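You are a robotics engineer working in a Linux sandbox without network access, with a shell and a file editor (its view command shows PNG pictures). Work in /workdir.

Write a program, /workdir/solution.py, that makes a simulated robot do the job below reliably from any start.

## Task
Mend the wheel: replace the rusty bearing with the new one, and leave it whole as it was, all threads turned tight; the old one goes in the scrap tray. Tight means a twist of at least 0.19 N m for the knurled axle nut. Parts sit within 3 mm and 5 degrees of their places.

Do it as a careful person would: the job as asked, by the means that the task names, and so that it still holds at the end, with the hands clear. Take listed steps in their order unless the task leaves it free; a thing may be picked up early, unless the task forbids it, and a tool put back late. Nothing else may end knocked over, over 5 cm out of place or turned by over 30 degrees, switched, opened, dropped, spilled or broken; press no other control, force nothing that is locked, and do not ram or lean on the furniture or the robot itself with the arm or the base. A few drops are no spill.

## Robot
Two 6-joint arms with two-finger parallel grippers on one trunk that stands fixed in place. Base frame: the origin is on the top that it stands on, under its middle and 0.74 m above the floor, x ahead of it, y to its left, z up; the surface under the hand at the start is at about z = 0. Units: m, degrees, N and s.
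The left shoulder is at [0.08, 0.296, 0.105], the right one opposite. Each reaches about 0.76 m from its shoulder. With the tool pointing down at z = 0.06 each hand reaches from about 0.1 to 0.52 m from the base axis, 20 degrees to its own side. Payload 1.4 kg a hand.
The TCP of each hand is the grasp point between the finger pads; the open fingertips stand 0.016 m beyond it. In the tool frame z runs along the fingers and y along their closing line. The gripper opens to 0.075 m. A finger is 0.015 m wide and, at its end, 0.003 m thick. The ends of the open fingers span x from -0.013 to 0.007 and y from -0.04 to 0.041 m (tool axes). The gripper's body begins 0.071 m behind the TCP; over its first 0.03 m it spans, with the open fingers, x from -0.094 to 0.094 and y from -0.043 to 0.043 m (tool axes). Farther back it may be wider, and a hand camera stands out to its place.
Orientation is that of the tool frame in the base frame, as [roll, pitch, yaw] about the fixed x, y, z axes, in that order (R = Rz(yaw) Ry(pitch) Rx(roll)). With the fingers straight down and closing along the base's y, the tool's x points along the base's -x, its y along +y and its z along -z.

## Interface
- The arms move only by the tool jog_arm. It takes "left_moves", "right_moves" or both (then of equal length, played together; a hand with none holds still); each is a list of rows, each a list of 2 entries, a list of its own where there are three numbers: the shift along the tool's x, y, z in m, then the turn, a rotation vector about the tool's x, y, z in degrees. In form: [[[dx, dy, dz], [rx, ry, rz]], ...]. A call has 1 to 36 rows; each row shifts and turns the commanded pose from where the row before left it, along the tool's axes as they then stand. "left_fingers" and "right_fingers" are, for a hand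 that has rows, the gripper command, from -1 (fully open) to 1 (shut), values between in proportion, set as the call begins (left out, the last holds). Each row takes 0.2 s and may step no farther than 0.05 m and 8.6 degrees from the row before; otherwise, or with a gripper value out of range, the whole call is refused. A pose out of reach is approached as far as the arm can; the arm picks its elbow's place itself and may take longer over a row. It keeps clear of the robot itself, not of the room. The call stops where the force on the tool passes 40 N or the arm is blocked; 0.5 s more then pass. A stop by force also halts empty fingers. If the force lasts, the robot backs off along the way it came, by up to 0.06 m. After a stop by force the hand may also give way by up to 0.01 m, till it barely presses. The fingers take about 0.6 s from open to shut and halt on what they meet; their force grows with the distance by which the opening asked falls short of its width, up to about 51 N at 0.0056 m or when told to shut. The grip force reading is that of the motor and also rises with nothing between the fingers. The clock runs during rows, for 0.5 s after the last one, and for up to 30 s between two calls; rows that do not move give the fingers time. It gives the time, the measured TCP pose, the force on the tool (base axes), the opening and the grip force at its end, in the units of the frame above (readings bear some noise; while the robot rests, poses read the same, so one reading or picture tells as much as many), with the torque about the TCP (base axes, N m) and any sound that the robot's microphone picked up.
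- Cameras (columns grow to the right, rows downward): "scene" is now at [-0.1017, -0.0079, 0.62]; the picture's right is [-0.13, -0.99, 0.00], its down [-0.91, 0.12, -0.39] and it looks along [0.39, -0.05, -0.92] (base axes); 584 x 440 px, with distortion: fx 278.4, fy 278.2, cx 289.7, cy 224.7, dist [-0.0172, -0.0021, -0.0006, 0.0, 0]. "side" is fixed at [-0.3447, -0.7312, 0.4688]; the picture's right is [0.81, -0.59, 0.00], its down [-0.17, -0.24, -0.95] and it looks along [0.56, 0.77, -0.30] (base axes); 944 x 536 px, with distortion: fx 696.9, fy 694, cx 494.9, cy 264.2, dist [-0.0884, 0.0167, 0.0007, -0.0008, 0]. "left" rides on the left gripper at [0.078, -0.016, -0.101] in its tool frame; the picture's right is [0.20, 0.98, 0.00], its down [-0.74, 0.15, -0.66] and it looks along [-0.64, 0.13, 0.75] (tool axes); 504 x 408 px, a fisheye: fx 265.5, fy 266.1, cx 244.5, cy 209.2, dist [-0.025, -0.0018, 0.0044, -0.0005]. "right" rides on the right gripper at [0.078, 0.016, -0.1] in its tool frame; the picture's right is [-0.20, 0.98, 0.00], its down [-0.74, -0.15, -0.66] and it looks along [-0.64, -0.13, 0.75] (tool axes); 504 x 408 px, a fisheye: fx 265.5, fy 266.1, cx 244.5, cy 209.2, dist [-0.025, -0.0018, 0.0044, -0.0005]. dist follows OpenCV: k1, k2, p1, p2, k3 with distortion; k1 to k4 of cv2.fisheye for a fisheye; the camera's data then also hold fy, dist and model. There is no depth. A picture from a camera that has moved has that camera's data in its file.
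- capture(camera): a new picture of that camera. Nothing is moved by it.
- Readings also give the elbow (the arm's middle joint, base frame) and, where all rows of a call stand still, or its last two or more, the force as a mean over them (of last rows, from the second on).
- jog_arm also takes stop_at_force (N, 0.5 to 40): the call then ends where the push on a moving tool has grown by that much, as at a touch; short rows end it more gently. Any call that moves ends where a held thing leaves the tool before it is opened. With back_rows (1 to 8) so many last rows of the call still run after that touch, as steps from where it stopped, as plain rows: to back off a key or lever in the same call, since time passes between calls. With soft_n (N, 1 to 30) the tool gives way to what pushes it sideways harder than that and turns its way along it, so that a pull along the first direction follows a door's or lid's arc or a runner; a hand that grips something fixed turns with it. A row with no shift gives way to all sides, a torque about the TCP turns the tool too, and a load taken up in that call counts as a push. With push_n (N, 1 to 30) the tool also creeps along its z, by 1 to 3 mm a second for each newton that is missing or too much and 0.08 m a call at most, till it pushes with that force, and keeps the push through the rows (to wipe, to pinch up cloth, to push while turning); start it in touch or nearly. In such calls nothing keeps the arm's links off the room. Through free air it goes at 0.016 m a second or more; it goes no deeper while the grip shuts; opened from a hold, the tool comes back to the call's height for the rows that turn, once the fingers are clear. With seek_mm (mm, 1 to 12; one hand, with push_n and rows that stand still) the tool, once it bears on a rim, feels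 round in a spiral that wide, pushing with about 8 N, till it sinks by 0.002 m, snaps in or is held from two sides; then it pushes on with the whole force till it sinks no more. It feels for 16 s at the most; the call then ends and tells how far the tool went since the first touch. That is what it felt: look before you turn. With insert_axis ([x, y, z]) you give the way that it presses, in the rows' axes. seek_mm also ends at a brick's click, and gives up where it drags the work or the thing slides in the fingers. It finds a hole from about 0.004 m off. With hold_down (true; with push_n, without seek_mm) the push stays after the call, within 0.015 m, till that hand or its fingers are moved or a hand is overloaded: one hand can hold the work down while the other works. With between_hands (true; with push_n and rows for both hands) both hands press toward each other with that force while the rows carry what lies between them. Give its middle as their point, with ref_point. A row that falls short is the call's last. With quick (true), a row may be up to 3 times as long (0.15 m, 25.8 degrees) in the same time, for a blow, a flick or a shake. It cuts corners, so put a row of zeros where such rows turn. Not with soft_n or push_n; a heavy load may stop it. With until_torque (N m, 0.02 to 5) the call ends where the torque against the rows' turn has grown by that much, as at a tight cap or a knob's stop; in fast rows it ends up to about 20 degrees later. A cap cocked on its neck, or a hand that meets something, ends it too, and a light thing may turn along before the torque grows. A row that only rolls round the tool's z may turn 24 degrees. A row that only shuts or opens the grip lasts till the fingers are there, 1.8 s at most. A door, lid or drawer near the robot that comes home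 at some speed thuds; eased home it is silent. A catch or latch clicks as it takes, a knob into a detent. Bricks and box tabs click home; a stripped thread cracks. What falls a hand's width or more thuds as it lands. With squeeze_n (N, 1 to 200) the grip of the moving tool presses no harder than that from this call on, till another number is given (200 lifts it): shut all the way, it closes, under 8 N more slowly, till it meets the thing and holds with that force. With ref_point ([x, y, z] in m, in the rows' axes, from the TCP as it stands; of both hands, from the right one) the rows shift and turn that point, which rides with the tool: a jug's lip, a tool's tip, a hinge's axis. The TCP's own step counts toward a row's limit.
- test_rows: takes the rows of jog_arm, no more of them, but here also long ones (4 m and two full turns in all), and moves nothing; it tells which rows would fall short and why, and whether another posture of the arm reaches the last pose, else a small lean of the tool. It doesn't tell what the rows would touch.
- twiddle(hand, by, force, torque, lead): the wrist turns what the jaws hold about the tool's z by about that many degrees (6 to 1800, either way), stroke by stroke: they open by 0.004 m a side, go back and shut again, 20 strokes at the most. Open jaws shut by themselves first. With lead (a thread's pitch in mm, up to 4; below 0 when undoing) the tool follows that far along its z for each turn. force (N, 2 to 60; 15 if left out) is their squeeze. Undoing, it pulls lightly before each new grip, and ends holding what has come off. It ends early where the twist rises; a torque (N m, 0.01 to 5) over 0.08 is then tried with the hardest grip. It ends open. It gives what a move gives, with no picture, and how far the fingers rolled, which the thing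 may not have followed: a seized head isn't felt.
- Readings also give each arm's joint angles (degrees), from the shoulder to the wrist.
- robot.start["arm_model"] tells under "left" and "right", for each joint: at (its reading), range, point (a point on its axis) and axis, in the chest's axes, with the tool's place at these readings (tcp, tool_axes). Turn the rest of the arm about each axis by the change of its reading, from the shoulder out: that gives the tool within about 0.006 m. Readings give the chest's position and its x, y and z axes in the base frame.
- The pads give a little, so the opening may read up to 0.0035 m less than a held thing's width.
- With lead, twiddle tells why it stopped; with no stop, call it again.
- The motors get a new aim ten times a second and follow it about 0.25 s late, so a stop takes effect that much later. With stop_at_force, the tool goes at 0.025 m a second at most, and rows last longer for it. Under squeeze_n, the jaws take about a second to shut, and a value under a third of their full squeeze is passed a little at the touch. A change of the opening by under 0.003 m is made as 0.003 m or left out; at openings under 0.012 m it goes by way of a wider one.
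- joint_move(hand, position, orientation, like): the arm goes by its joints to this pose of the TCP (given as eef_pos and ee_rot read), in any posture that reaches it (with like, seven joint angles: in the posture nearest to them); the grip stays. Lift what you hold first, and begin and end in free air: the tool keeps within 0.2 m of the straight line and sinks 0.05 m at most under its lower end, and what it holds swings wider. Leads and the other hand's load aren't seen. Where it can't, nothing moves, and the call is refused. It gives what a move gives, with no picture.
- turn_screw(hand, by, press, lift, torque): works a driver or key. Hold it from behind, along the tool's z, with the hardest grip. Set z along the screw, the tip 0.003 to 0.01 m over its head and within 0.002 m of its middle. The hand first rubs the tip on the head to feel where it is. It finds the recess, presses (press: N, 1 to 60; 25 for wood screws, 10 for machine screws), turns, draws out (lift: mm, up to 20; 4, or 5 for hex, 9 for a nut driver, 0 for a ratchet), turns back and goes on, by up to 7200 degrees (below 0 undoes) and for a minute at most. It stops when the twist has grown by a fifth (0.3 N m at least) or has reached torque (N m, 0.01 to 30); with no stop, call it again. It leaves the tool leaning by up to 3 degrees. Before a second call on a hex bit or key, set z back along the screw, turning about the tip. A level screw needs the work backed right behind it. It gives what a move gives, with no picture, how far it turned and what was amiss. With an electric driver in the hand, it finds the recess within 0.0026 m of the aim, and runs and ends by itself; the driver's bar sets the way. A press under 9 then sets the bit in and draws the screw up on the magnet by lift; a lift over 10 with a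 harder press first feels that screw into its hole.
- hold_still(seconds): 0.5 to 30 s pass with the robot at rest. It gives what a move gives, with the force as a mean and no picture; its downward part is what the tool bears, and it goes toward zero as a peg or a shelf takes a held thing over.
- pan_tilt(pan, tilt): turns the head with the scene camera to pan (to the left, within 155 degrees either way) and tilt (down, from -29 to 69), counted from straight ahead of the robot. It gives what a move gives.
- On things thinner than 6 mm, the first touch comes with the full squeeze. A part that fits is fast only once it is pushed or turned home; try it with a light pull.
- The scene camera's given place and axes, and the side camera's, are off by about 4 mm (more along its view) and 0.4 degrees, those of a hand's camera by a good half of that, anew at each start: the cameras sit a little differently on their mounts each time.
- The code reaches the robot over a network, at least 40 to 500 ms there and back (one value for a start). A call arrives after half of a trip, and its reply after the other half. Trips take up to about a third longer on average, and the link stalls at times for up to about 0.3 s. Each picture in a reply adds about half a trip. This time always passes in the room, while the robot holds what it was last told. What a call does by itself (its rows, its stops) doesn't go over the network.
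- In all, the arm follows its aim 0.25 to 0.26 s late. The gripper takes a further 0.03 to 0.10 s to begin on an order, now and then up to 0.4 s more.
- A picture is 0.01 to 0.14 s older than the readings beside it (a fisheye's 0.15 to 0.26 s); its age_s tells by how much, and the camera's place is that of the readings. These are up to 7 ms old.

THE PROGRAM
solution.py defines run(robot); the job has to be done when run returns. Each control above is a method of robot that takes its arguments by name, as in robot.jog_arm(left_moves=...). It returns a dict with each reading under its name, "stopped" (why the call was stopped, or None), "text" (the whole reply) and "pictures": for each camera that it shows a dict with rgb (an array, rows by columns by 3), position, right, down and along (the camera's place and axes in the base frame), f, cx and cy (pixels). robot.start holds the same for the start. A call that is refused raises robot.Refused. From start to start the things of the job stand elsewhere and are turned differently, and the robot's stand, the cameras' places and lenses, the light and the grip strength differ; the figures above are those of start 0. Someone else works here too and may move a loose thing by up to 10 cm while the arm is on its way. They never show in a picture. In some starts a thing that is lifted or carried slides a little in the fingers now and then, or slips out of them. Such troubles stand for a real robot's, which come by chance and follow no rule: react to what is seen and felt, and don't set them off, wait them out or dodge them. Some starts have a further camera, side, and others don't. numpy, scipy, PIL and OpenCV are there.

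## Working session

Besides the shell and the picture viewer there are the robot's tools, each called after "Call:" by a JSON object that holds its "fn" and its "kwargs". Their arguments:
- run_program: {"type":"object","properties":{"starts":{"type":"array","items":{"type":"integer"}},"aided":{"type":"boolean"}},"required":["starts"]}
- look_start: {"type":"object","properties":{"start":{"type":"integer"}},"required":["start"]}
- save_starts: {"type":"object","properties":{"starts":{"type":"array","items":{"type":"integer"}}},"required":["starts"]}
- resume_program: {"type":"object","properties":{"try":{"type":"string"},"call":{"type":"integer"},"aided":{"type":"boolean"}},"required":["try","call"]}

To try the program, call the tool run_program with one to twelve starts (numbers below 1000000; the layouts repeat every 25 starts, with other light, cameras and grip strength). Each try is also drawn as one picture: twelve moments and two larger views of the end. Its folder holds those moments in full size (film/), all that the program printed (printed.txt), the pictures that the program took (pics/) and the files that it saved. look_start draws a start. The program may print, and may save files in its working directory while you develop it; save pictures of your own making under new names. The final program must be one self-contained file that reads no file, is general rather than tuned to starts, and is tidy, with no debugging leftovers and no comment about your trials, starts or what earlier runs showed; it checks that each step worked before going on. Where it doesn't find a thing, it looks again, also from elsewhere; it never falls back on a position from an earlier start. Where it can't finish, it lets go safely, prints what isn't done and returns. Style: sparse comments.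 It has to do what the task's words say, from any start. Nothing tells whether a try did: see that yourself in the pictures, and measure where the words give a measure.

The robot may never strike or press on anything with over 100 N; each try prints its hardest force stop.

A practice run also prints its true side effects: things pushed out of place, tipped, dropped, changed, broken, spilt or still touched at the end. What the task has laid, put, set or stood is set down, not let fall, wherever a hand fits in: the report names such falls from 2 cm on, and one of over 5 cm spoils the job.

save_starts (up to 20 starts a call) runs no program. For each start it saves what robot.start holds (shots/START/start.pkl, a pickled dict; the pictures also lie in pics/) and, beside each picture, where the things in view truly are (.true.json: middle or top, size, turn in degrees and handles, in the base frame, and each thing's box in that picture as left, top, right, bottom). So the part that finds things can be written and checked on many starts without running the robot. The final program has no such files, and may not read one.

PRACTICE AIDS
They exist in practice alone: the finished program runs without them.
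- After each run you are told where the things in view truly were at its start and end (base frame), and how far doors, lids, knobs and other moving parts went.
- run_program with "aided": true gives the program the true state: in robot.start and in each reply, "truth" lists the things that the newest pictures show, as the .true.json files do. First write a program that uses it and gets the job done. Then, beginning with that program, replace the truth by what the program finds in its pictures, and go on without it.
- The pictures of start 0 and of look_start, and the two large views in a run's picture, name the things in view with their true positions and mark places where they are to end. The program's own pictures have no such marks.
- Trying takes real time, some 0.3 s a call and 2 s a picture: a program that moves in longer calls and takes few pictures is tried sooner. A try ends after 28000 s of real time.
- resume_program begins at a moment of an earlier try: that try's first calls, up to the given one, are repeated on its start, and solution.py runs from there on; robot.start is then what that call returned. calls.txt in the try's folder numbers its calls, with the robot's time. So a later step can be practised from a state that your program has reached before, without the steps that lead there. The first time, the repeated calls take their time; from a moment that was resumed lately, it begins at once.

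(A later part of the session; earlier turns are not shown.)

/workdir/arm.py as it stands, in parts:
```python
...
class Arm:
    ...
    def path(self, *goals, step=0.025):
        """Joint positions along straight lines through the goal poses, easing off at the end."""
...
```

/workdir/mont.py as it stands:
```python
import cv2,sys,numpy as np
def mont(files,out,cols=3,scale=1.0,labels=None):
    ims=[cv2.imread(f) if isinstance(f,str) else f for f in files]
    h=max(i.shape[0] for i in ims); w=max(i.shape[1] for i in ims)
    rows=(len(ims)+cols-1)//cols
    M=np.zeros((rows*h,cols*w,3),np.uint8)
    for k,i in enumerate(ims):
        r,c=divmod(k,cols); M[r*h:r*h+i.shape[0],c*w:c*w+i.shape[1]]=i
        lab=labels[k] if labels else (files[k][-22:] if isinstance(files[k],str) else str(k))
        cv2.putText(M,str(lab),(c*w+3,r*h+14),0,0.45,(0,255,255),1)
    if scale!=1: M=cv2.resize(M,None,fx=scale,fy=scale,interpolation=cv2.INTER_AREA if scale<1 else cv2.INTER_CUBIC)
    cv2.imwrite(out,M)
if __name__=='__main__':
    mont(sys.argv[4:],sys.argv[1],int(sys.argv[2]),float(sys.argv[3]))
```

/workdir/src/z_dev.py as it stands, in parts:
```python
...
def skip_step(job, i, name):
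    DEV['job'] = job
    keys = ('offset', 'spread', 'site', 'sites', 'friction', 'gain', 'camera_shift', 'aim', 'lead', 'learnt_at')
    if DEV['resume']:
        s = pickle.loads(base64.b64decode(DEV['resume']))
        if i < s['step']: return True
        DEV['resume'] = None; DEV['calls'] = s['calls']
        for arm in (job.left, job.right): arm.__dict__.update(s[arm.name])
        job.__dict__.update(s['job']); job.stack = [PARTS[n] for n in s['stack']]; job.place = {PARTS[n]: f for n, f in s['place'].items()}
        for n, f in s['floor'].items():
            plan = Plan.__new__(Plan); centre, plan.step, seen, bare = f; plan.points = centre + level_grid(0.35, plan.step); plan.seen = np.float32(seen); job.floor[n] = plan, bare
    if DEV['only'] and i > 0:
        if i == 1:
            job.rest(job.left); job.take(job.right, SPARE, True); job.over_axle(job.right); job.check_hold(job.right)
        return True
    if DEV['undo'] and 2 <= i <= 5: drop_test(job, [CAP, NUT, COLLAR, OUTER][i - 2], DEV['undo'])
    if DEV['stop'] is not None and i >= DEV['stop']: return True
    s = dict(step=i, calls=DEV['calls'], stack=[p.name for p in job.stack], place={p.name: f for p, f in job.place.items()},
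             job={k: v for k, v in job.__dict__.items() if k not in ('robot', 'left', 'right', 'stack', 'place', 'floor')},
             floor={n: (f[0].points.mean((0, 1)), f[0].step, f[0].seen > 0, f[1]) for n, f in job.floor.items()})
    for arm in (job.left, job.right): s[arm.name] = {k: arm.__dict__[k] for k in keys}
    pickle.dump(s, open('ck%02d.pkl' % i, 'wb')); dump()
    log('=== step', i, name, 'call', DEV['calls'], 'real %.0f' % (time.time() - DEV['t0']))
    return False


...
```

```bash
cd /workdir && sed -i "s/if k not in ('robot', 'left', 'right', 'stack', 'place', 'floor')/if k not in ('robot', 'left', 'right', 'stack', 'place', 'floor', 'tipped')/" src/z_dev.py; for s in 1 3 5 7 23; do echo "=== $s"; grep -A300 "DROP before" runs/032_start$s/log.txt | grep -v "  try\|route\|settle" | grep -v "^ *File\|~~\|Trace" | cut -c1-140 | awk '/ lie /{n++; if(n>3) next} !/ lie /{n=0} {print}' | head -42; done
```

```text
=== 1
  87 DROP before cap TRUE [409 413  63] t1 y-2
  96   gap change 28.7 -> 70.0 0.1
  97 DROP cap from [ -3.   37.3 160.4] to [(array([ 5., 44., 91.]), 64)] pic 24
cap: test drop
 104   fit base q=1.00 [ 1.2 -0.  -0.2] [-0.2 -0. ] pic 25
 104   on axle cap q=0.11 [ -7.   -6.9 136.4] seat 135.0 lean 0.2
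 104   fit base q=1.00 [ 1.3 -0.1 -0.3] [-0.1 -0.1] pic 25
 104   on axle cap q=0.08 [ -0.4  -0.1 142.9] seat 135.0 lean 0.2
 104   fit base q=1.00 [ 1.2 -0.  -0.5] [-0.2  0.1] pic 25
 104   on axle cap q=0.00 [  0.   0. 112.] seat 135.0 lean 0.2
 104   fit base q=1.00 [ 1.3 -0.1 -0.3] [-0.1 -0.2] pic 25
 104   on axle cap q=0.33 [ -0.9   1.3 126.5] seat 135.0 lean 0.3
 107   peer [157.   87.3 160.4] 12 TRUE [165  94  82] t64 y-73
 113    lie 0.85 0.00 score 0.42 lean 124 to 100 [164.8   4.8  96.6] [0. 0. 0.]
 113    lie 0.82 0.00 score 0.41 lean 138 to 92 [163.3   6.4  99. ] [0. 0. 0.]
 113    lie 0.79 0.00 score 0.39 lean 118 to 99 [159.   10.5 102.3] [0. 0. 0.]
 118   chose tilt -35 yaw -120 aside 0 room 4 passing 35 grade 5
 128   fit cap tipped q=0.00 [-2.9 -1.3  1.3] [-0.7 -0.3] pic 29
 133   fit base q=1.00 [ 2.   0.5 -0.2] [0.  0.1] pic 30
 133   on axle cap q=0.08 [  1.3  -3.7 137.8] seat 135.0 lean 0.2
 133   fit base q=1.00 [ 2.   0.5 -0.3] [0.  0.1] pic 30
 133   on axle cap q=0.09 [ -0.6  -0.5 143. ] seat 135.0 lean 0.1
 133   fit base q=1.00 [ 1.9  0.5 -0.5] [-0.1  0.2] pic 30
 133   on axle cap q=0.00 [ -0.  -0. 112.] seat 135.0 lean 0.2
 133   fit base q=1.00 [ 2.   0.5 -0.3] [0.  0.1] pic 30
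 133   on axle cap q=0.31 [ -1.2   1.4 126.3] seat 135.0 lean 0.1
 137   peer [209.5  51.   88.5] 12 TRUE [165  94  82] t64 y-73
 143    lie 0.81 0.60 score 0.69 lean 108 to 86 [154.8   9.4  98.5] [-1.9  3.6 -1.8]
 143    lie 0.78 0.00 score 0.39 lean 38 to 42 [161.7   3.6  90.8] [0. 0. 0.]
 143    lie 0.77 0.74 score 0.73 lean 126 to 86 [156.7   5.1  98.4] [-3.1  0.9 -0.8]
 149   chose tilt 19 yaw -20 aside 0 room 2 passing 25 grade 5
 152   fit cap tipped q=0.84 [-1.   0.3  1.2] [-1.5  1.5] pic 34
 154   fit cap tipped q=0.03 [-0.8  0.  -0. ] [ 0. -0.] pic 35
 161   chose tilt 19 yaw -20 aside 0 room 3 passing 26 grade 5
 165   fit cap tipped q=0.77 [1.3 0.7 0.4] [-0.4  0.7] pic 36
 167   fit cap tipped q=0.03 [-0.6  0.   0. ] [ 0. -0.] pic 37
 173   chose tilt 25 yaw -20 aside 0 room 3 passing 24 grade 5
 177   fit cap tipped q=0.68 [2.6 1.4 0.7] [ 1.7 -1.2] pic 38
 179   fit cap tipped q=0.00 [0. 0. 0.] [0. 0.] pic 39
 186   chose tilt 45 yaw -20 aside 0 room 3 passing 20 grade 5
 190   fit cap tipped q=0.00 [0. 0. 0.] [0. 0.] pic 40
 194   fit base q=1.00 [-0.7 -0.9 -0.4] [ 0.1 -0. ] pic 41
=== 3
  94 DROP before cap TRUE [268 409  70] t0 y7
 103   gap change 28.8 -> 69.8 0.0
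 104 DROP cap from [ 18.   -1.5 160.8] to [(array([76.,  9.,  9.]), 180)] pic 24
cap: test drop
 111   fit base q=1.00 [-0.2  0.2  0.4] [ 0.3 -0.5] pic 25
 111   on axle cap q=0.10 [  1.8  -2.9 137.7] seat 135.0 lean 0.6
 111   fit base q=1.00 [-0.2  0.2  0.4] [ 0.3 -0.5] pic 25
 111   on axle cap q=0.05 [  0.2   0.3 142.9] seat 135.0 lean 0.6
 111   fit base q=1.00 [-0.3  0.3  0.3] [-0.1  0.2] pic 25
 111   on axle cap q=0.00 [  0.   0. 112.] seat 135.0 lean 0.2
 111   fit base q=1.00 [-0.4  0.4  0.8] [-0.1  0.1] pic 25
 111   on axle cap q=0.45 [ -1.3   1.8 125.9] seat 135.0 lean 0.1
 114   fit axle q=0.63 [0.6 0.6 0.6] [-0.1 -0.1] pic 26
 114   fit base q=1.00 [ 0.1  0.2 -0. ] [ 0. -0.] pic 27
 114   on axle cap q=0.00 [ -0.   0. 135.] seat 135.0 lean 0.0
 114   fit base q=1.00 [ 0.1  0.2 -0. ] [ 0. -0.] pic 27
 114   on axle cap q=0.00 [ -0.   0. 128.] seat 135.0 lean 0.0
 114   fit base q=1.00 [ 0.2  0.2 -0.3] [-0.   0.1] pic 27
 114   on axle cap q=0.00 [  0.   0. 112.] seat 135.0 lean 0.1
 117   fit base q=1.00 [ 0.   0.  -0.1] [ 0.3 -0.6] pic 28
 117   on axle cap q=0.10 [ -1.1  -4.  137.2] seat 135.0 lean 0.7
 117   fit base q=1.00 [ 0.   0.  -0.1] [ 0.3 -0.6] pic 28
 117   on axle cap q=0.03 [  3.5   0.7 143.6] seat 135.0 lean 0.7
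 117   fit base q=1.00 [-0.1  0.3 -0.1] [-0.1  0.2] pic 28
 117   on axle cap q=0.00 [  0.   0. 112.] seat 135.0 lean 0.2
 117   fit base q=1.00 [-0.1  0.3  0.3] [-0.1  0. ] pic 28
 117   on axle cap q=0.35 [ -0.8   1.6 126.6] seat 135.0 lean 0.1
 121   peer [162.   2.   0.] 12 TRUE [238  11   0] t180 y-126
 128    lie 0.87 0.00 score 0.42 lean 130 to -150 [202.8  18.1  96.5] [-1.6 -2.3  2.2]
 128    lie 0.87 0.00 score 0.43 lean 140 to 49 [203.1  16.6  92.5] [0. 0. 0.]
 128    lie 0.86 0.00 score 0.43 lean 133 to -163 [204.4  14.9  97.8] [0. 0. 0.]
 143   peer [248.  46.   0.] 12 TRUE [238  11   0] t180 y-126
 148    lie 1.00 0.00 score 0.50 lean 42 to -172 [196.7 -24.   90.2] [0. 0. 0.]
 148    lie 0.93 0.00 score 0.47 lean 126 to 29 [197.7 -21.   91.2] [0. 0. 0.]
 148    lie 0.92 0.00 score 0.46 lean 134 to 142 [192.3 -22.7 102.8] [0. 0. 0.]
 153   peer [302.   2.   0.] 0 TRUE [238  11   0] t180 y-126
 157   peer [232.  123.2   0. ] 1 TRUE [238  11   0] t180 y-126
 162    lie 1.00 0.00 score 0.50 lean 94 to -118 [194.5 -15.4  92.4] [0. 0. 0.]
 167   peer [ 92.  123.2   0. ] 12 TRUE [238  11   0] t180 y-126
 172    lie 1.00 0.09 score 0.54 lean 16 to 166 [235.8  49.6  98.1] [-0.5 -0.2 -0.2]
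 172    lie 1.00 0.09 score 0.54 lean 51 to 83 [235.6  55.4  96.9] [ 1.5  2.7 -2.4]
 172    lie 1.00 0.06 score 0.53 lean 33 to -142 [239.   59.3 100.9] [6.9 6.8 0.4]
=== 5
  88 DROP before cap TRUE [234 447  68] t1 y13
  97   gap change 29.0 -> 69.6 0.1
  98 DROP cap from [-33.8  35.5 161.7] to [(array([-24.,  29.,  89.]), 125)] pic 24
cap: test drop
 104   fit base q=1.00 [ 0.6 -0.1  0. ] [ 0.1 -0. ] pic 25
 104   on axle cap q=0.11 [  3.3  -1.9 137.5] seat 135.0 lean 0.1
 104   fit base q=1.00 [ 0.6 -0.1  0. ] [ 0.1 -0. ] pic 25
 104   on axle cap q=0.05 [  1.1   0.7 142.8] seat 135.0 lean 0.1
 104   fit base q=1.00 [ 0.4  0.  -0.1] [-0.   0.1] pic 25
 104   on axle cap q=0.00 [ -0.   0. 112.] seat 135.0 lean 0.1
 104   fit base q=1.00 [ 0.6 -0.1  0. ] [ 0.1 -0. ] pic 25
 104   on axle cap q=0.17 [ -0.8   1.7 126.1] seat 135.0 lean 0.2
 108   peer [126.2  83.5 161.7] 12 TRUE [136  77  80] t125 y-160
 114    lie 1.00 0.00 score 0.50 lean 41 to -159 [201.8  56.9  90.3] [0. 0. 0.]
 114    lie 1.00 0.00 score 0.50 lean 92 to 84 [196.   54.7  96.7] [0. 0. 0.]
 114    lie 0.92 0.00 score 0.46 lean 132 to 42 [200.8  57.8  91.2] [0. 0. 0.]
 128   peer [254.2  37.5   0. ] 12 TRUE [136  77  80] t125 y-160
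 134    lie 0.84 0.44 score 0.63 lean 104 to 114 [179.8  19.2 104.8] [ 3.9  6.5 -8. ]
 134    lie 0.83 0.47 score 0.65 lean 73 to -74 [174.   14.5 104. ] [ 3.8  5.9 -7.7]
 134    lie 0.82 0.88 score 0.76 lean 127 to 96 [174.6  14.4 106.7] [ 3.8  5.1 -4.3]
 140   chose tilt 45 yaw -10 aside 0 room 6 passing 27 grade 5
 143   fit cap tipped q=0.00 [0. 0. 0.] [0. 0.] pic 33
 146   fit base q=1.00 [-0.  -0.4  0. ] [-0.1 -0.1] pic 34
 146   on axle cap q=0.09 [  3.2  -2.  137.5] seat 135.0 lean 0.2
 146   fit base q=1.00 [-0.  -0.4  0. ] [-0.1 -0.1] pic 34
 146   on axle cap q=0.07 [ -0.1   0.3 142.7] seat 135.0 lean 0.1
 146   fit base q=1.00 [-0.1 -0.3 -0.1] [-0.2  0.1] pic 34
 146   on axle cap q=0.00 [  0.  -0. 112.] seat 135.0 lean 0.3
 146   fit base q=1.00 [ 0.  -0.4  0. ] [-0.1 -0.1] pic 34
 146   on axle cap q=0.23 [ -1.7   1.4 125.9] seat 135.0 lean 0.1
 150   peer [174.7  13.2  96.1] 12 TRUE [136  77  80] t125 y-160
 156    lie 0.92 0.00 score 0.46 lean 95 to 120 [191.4  71.5  97. ] [0. 0. 0.]
 156    lie 0.77 0.77 score 0.74 lean 132 to 108 [173.5   3.3 100.4] [1.6 0.2 0. ]
 156    lie 0.75 0.36 score 0.55 lean 28 to 117 [173.    1.   89.8] [ 1.3  0.9 -0.5]
 163   chose tilt 45 yaw 0 aside 0 room 2 passing 24 grade 5
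 167   fit cap tipped q=0.00 [0. 0. 0.] [0. 0.] pic 38
 170   fit base q=1.00 [ 0.8 -0.2 -0. ] [ 0.  -0.1] pic 39
 170   on axle cap q=0.11 [ -0.1  -3.9 137.5] seat 135.0 lean 0.1
 170   fit base q=1.00 [ 0.8 -0.2 -0. ] [ 0.  -0.1] pic 39
 170   on axle cap q=0.08 [ -0.5   0.2 142.6] seat 135.0 lean 0.1
 170   fit base q=1.00 [ 0.8 -0.  -0.2] [-0.   0.1] pic 39
 170   on axle cap q=0.00 [  0.  -0. 112.] seat 135.0 lean 0.1
=== 7
 119 DROP before cap TRUE [264 410  67] t1 y-21
 128   gap change 28.6 -> 70.2 0.1
 129 DROP cap from [ 13.9   4.9 159.3] to [(array([-12., 460.,  15.]), 90)] pic 32
cap: test drop
 136   fit base q=1.00 [-0.3 -0.   0.4] [ 0.1 -0.2] pic 33
 136   on axle cap q=0.07 [  2.1  -2.9 137.8] seat 135.0 lean 0.2
 136   fit base q=1.00 [-0.3 -0.   0.4] [ 0.1 -0.2] pic 33
 136   on axle cap q=0.03 [ -1.6  -1.5 143. ] seat 135.0 lean 0.2
 136   fit base q=1.00 [-0.4  0.1  0.4] [-0.2  0.2] pic 33
 136   on axle cap q=0.00 [  0.  -0. 112.] seat 135.0 lean 0.3
 136   fit base q=1.00 [-0.4  0.1  0.6] [-0.1  0.1] pic 33
 136   on axle cap q=0.00 [  0.   0. 128.] seat 135.0 lean 0.2
 139   peer [173.9 104.9 159.3] 12 TRUE [ 43 864   6] t90 y-71
 145    lie 1.00 0.00 score 0.50 lean 37 to -122 [199.1 116.6  91.6] [0. 0. 0.]
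 145    lie 1.00 0.00 score 0.50 lean 141 to 47 [198.8 113.2  93.8] [0. 0. 0.]
 145    lie 0.93 0.00 score 0.46 lean 69 to 122 [197.  113.5  96.1] [0. 0. 0.]
cap: the left hand cannot get to the cap
cap: the right hand cannot get to the cap
cap: the left hand cannot get to the cap
cap: the right hand cannot get to the cap
cap: the left hand cannot get to the cap
cap: the right hand cannot get to the cap
cap: the left hand cannot get to the cap
 226 DROP FAILED the cap could not be put in its place
    _run(Spy(robot))
    if skip_step(job, i, name): continue  #DEV
    pickle.dump(s, open('ck%02d.pkl' % i, 'wb')); dump()
_pickle.PicklingError: Can't pickle <class '<run_path>.Part'>: import of module '<run_path>' failed

=== 23
 109 DROP before cap TRUE [293 377  70] t0 y-1
 120   !! heard: thud gap 70.3
 120   gap change 28.7 -> 70.3 0.1
 121 DROP cap from [ -3.   75.3 159.6] to [(array([ 1., 72., 16.]), 32)] pic 24
cap: test drop
 130   fit base q=1.00 [-1.  -0.8 -0. ] [0.1 0. ] pic 25
 130   on axle cap q=0.08 [  1.5  -3.4 137.8] seat 135.0 lean 0.1
 130   fit base q=1.00 [-1.  -0.8 -0. ] [0.1 0. ] pic 25
 130   on axle cap q=0.08 [ -0.3  -0.1 142.9] seat 135.0 lean 0.1
 130   fit base q=1.00 [-1.1 -0.7 -0.1] [0.  0.1] pic 25
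 130   on axle cap q=0.00 [ -0.  -0. 112.] seat 135.0 lean 0.1
 130   fit base q=1.00 [-1.  -0.8  0. ] [ 0.1 -0. ] pic 25
 130   on axle cap q=0.21 [ -0.8   1.6 126.2] seat 135.0 lean 0.1
 135   peer [159.  123.3 159.6] 12 TRUE [163 120   7] t32 y-90
 142    lie 1.00 1.00 score 0.99 lean 18 to 139 [161.  108.4  11. ] [-5.2 -5.5  2.5]
 142    lie 1.00 0.94 score 0.96 lean 162 to -41 [161.6 108.7  10.2] [-4.3 -5.3  1.8]
 142    lie 1.00 0.95 score 0.97 lean 39 to 95 [160.9 110.8  16.6] [-4.2 -3.   4.9]
cap: the left hand cannot get to the cap
cap: the right hand cannot get to the cap
cap: the left hand cannot get to the cap
cap: the right hand cannot get to the cap
cap: the left hand cannot get to the cap
cap: the right hand cannot get to the cap
cap: the left hand cannot get to the cap
 235 DROP FAILED the cap could not be put in its place
    _run(Spy(robot))
    if skip_step(job, i, name): continue  #DEV
    pickle.dump(s, open('ck%02d.pkl' % i, 'wb')); dump()
_pickle.PicklingError: Can't pickle <class '<run_path>.Part'>: import of module '<run_path>' failed
```

```bash
cd /workdir && for s in 13; do echo "=== $s"; grep -A900 "DROP before" runs/032_start$s/log.txt | grep -v "  try\|route\|settle\|turned\|pull\|grip nut" | grep -v "^ *File\|~~\|Trace" | cut -c1-140 | awk '/ lie /{n++; if(n>3) next} !/ lie /{n=0} {print}' | head -120; done
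```

```text
=== 13
  87 DROP before cap TRUE [291 382  70] t0 y7
  96   gap change 28.6 -> 70.0 0.0
  97 DROP cap from [ 19.8  26.7 159.6] to [(array([58., 82.,  9.]), 0)] pic 24
cap: test drop
 103   fit base q=1.00 [-0.9 -0.8 -0.5] [ 0.3 -0.7] pic 25
 103   on axle cap q=0.11 [  0.8  -3.6 137.4] seat 135.0 lean 0.7
 103   fit base q=1.00 [-0.9 -0.7 -0.5] [ 0.3 -0.7] pic 25
 103   on axle cap q=0.06 [ -0.5   0.3 142.6] seat 135.0 lean 0.8
 103   fit base q=1.00 [-1.  -0.5 -0.5] [-0.2  0. ] pic 25
 103   on axle cap q=0.00 [ -0.  -0. 112.] seat 135.0 lean 0.2
 103   fit base q=1.00 [-1.  -0.5 -0.2] [-0.1 -0.2] pic 25
 103   on axle cap q=0.20 [ -0.4   1.5 126.5] seat 135.0 lean 0.3
 107   peer [183.8 -15.3 159.6] 12 TRUE [222  40   0] t0 y-23
 114    lie 1.00 0.00 score 0.55 lean 2 to 141 [219.3  45.7  11.4] [0. 0. 0.]
 114    lie 1.00 0.00 score 0.50 lean 178 to -43 [219.4  45.6   8.3] [0. 0. 0.]
 114    lie 1.00 0.00 score 0.50 lean 13 to 18 [219.7  45.7  11.5] [0. 0. 0.]
 128   peer [221.8  48.7   0. ] 12 TRUE [222  40   0] t0 y-23
 135    lie 1.00 1.00 score 1.03 lean 3 to 110 [219.5  45.4  11.6] [ 2.6  0.9 -0.6]
 135    lie 1.00 1.00 score 0.98 lean 176 to -73 [219.5  45.3   8.5] [ 2.3  0.7 -1.2]
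 135    lie 1.00 0.93 score 0.92 lean 169 to 152 [219.3  44.2   6.3] [ 1.4  0.3 -0.2]
 135   fit cap q=1.00 [-0.3 -0.4  0.8] [0.2 0.2] pic 33
 142   chose tilt 25 yaw -60 aside 0 room 2 passing 22 grade 7
 147   fit cap q=1.00 [-3.2 -1.   0.6] [0.1 0. ] pic 34
 149   fit cap q=0.99 [0.5 0.1 0.9] [ 0.4 -0.5] pic 35
 154   grip cap gap 28.6 56.1 TRUE [215  44   0] t0 y-20
 156   fit hold q=0.95 [ 0.2  0.3 -0.9] [-0.9 -1.3] pic 37
 164   fit hold q=0.59 [-0.1 -1.1  0.3] [-0.  -1.5] pic 38
 171   set down [285.6 382.8  -1.4] depth 0.009 TRUE [289 379   0] t0 y118
 176   fit cap q=1.00 [ 0.9  1.2 -2.4] [0.5 0.3] pic 40
 176 DROP recovered
 180   chose tilt 15 yaw 0 aside 0 room 54 passing 53 grade 7
 184   fit cap q=0.98 [-0.8 -0.7 -0.2] [-0.   0.5] pic 41
 186   fit cap q=1.00 [ 0.5 -1.8  0.5] [ 0.4 -0.4] pic 42
 190   grip cap gap 28.6 55.1 TRUE [290 378   0] t0 y119
 192   fit hold q=0.67 [-0.5 -0.5 -0.5] [-0.6 -0.9] pic 44
 192 DROP before cap TRUE [290 381  70] t0 y119
 202   !! heard: thud gap 69.7
 202   gap change 28.6 -> 69.7 0.1
 203 DROP cap from [ -6.4  84.3 159.9] to [(array([ -8., 117.,  15.]), 90)] pic 46
cap: test drop
 210   fit base q=1.00 [-1.4 -0.4 -0.3] [ 0.6 -0.7] pic 47
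 210   on axle cap q=0.10 [  1.   -3.3 137.8] seat 135.0 lean 0.9
 210   fit base q=1.00 [-1.4 -0.4 -0.3] [ 0.6 -0.7] pic 47
 210   on axle cap q=0.06 [  0.6   0.6 142.5] seat 135.0 lean 0.9
 210   fit base q=1.00 [-1.5 -0.5 -0.7] [0.2 0.2] pic 47
 210   on axle cap q=0.00 [ -0.  -0. 112.] seat 135.0 lean 0.2
 210   fit base q=1.00 [-1.6 -0.2  0.1] [ 0.3 -0.2] pic 47
 210   on axle cap q=0.20 [ -0.5   1.5 126.4] seat 135.0 lean 0.4
 215   peer [157.6  42.3 159.9] 12 TRUE [156  75   6] t90 y5
 221    lie 1.00 1.00 score 0.98 lean 89 to -86 [156.4  77.2  15.1] [-1.9 -1.5  4.1]
 221    lie 0.89 0.00 score 0.45 lean 149 to 72 [151.3 -89.3  90.9] [0. 0. 0.]
 221    lie 0.82 0.00 score 0.41 lean 132 to 87 [150.8 -85.5  93.3] [0. 0. 0.]
 228   chose tilt 35 yaw -20 aside 0 room 30 passing 38 grade 5
 232   fit cap tipped q=0.98 [-1.4  0.1  2.1] [0.6 0. ] pic 51
 234   fit cap tipped q=0.92 [-0.5  0.3 -0. ] [0.6 0.1] pic 52
 237   grip cap gap 28.6 55.9 TRUE [156  76   6] t90 y4
 240   fit hold q=0.87 [ 1.   0.1 -1.3] [-0.2 -0. ] pic 54
 245   fit hold q=0.56 [-0.3 -0.8  0.5] [ 0.1 -0.1] pic 55
 250   set down [308.1 390.1  15. ] depth 0.004 TRUE [317 391   7] t79 y114
 258   peer [313.6 392.4   0. ] 12 TRUE [317 399   6] t90 y110
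 263    lie 1.00 1.00 score 1.00 lean 89 to 20 [316.3 402.9  14.1] [ 1.4 -1.3 -0.3]
 263    lie 0.90 0.71 score 0.71 lean 51 to 19 [314.6 402.6  17.9] [-1.4 -1.4  4.4]
 263    lie 0.88 0.76 score 0.71 lean 50 to 20 [315.  402.7  17.2] [-1.  -1.2  3.9]
 263 DROP recovered
 267   chose tilt -15 yaw 0 aside 0 room 75 passing 57 grade 5
 271   fit cap tipped q=0.96 [-2.9 -0.6  1.3] [ 0.1 -0.3] pic 60
 273   fit cap tipped q=1.00 [-0.  -0.8  1.4] [-0.2  0.6] pic 61
 277   grip cap gap 28.6 55.8 TRUE [317 399   6] t89 y111
 280   fit hold q=0.91 [-0.5 -0.9  0.2] [ 0.1 -0.4] pic 63
 284   fit hold q=0.50 [0.3 1.4 0.9] [ 1.1 -0.9] pic 64
 289   set down [312.8 391.7   7.2] depth 0.004 TRUE [316 388   6] t29 y98
 297   peer [313.6 392.4   0. ] 12 TRUE [317 390   0] t0 y97
 302    lie 1.00 1.00 score 1.03 lean 4 to -156 [315.5 394.2  10.8] [ 0.4  0.9 -0. ]
 302    lie 1.00 1.00 score 0.98 lean 177 to 21 [315.7 394.2   7.8] [0.7 0.3 0. ]
 302    lie 1.00 1.00 score 1.00 lean 3 to 75 [316.6 394.2   9. ] [ 1.  -0.9 -0. ]
 302   fit cap q=0.99 [ 0.1 -0.2  0.8] [-0.4 -0.2] pic 69
 306   chose tilt 15 yaw 0 aside 0 room 81 passing 53 grade 7
 310   fit cap q=0.98 [ 0.4  0.7 -1. ] [0.2 0.2] pic 70
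 312   fit cap q=1.00 [-0.1 -0.1  0.3] [ 0.4 -0.3] pic 71
 316   grip cap gap 28.6 55.9 TRUE [317 391   0] t0 y98
 319   fit hold q=0.74 [-0.  -0.2 -0.2] [-0.8 -0.5] pic 73
 319 DROP before cap TRUE [315 391  66] t1 y97
 328   !! heard: thud gap 70.4
 328   gap change 28.6 -> 70.4 0.1
 329 DROP cap from [-60.1  59.1 157.5] to [(array([-72.,  63.,   9.]), 180)] pic 75
cap: test drop
 336   fit base q=1.00 [-0.1  0.2 -0.5] [ 0.7 -0.7] pic 76
 336   on axle cap q=0.10 [  1.   -3.2 137.8] seat 135.0 lean 1.0
 336   fit base q=1.00 [-0.1  0.2 -0.5] [ 0.7 -0.7] pic 76
 336   on axle cap q=0.06 [ -1.8  -0.5 142.4] seat 135.0 lean 1.0
 336   fit base q=1.00 [-0.2  0.2 -0.7] [0.3 0.2] pic 76
 336   on axle cap q=0.00 [ -0.  -0. 112.] seat 135.0 lean 0.3
 336   fit base q=1.00 [-0.1  0.2 -0.5] [ 0.5 -0.1] pic 76
 336   on axle cap q=0.14 [ -0.4   2.1 125.8] seat 135.0 lean 0.5
 340   peer [103.9  17.1 157.5] 12 TRUE [92 21  0] t180 y96
 346    lie 1.00 1.00 score 1.04 lean 3 to 116 [91.9 21.7 18. ] [ 1.7 -0.5  0.1]
 346    lie 0.98 0.94 score 0.98 lean 11 to -53 [91.4 20.2 15.2] [-0.7 -0.1  2.2]
 346    lie 0.97 1.00 score 0.97 lean 177 to -76 [91.9 21.7 15.2] [ 1.6 -0.5  0.1]
 346   fit cap q=1.00 [-0.5 -0.8  6.5] [-0.2 -0. ] pic 80
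cap: the left hand cannot get to the cap
cap: the right hand cannot get to the cap
cap: the left hand cannot get to the cap
cap: the right hand cannot get to the cap
cap: the left hand cannot get to the cap
cap: the right hand cannot get to the cap
cap: the left hand cannot get to the cap
 430 DROP FAILED the cap could not be put in its place
 433 === step 2 taking off the nut call 309 real 668
 441   fit axle q=0.72 [-2.2 -0.9 -0.7] [0.3 0.2] pic 81
 441   fit base q=1.00 [-1.   1.5  0.5] [-0.2  0.6] pic 82
 441   on axle nut q=0.97 [  0.7  -1.7 118.5] seat 119.0 lean 0.3
 443   fit axle q=0.65 [-0.8  0.6  1.3] [ 0.3 -0.2] pic 83
 679   fit hold q=0.47 [0.6 0.3 0.1] [-0.3 -0.3] pic 116
 682   !! heard: thud stopped in row 7 (left hand): the held thing left the tool; the commanded pose is now the measured one gap 0.0
 682   gap change 38.1 -> 0.0 38.7
nut: the nut slipped out
 690   peer [312.9  98.5 126.2] 0 TRUE [200  58   0] t180 y-117
 704   peer [ 226.9 -257.5    0. ] 12 TRUE [200  58   0] t180 y-117
 712    lie 0.73 0.43 score 0.56 lean 37 to -94 [ 233.  -402.    14.1] [-1.5 -0.   0.8]
 712    lie 0.56 0.47 score 0.51 lean 72 to 159 [ 222.5 -254.    21.1] [ 4.8  1.  -0.4]
```

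```bash
cd /workdir && cat > t_pics.py <<'E'
import sys,glob,os,cv2,numpy as np
from mont import mont
def pic(run,n):
    fs=sorted((f for f in glob.glob(f'/workdir/runs/{run}/pics/*.png') if not os.path.basename(f).startswith('000')),key=lambda f:int(os.path.basename(f).split('_')[0]))
    return fs[n-1]
if __name__=='__main__':
    ims=[];labs=[]
    for a in sys.argv[3:]:
        run,ns=a.split(':')
        for n in ns.split(','): ims.append(cv2.resize(cv2.imread(pic(run,int(n))),(504,408))); labs.append(run[-3:]+' '+n)
    mont(ims,'m.png',int(sys.argv[1]),float(sys.argv[2]),labs)
E
python3 t_pics.py 3 1 032_start1:25,26,28 032_start5:25,26,28 032_start13:77,79 032_start3:29
```

```text
(no output)
```

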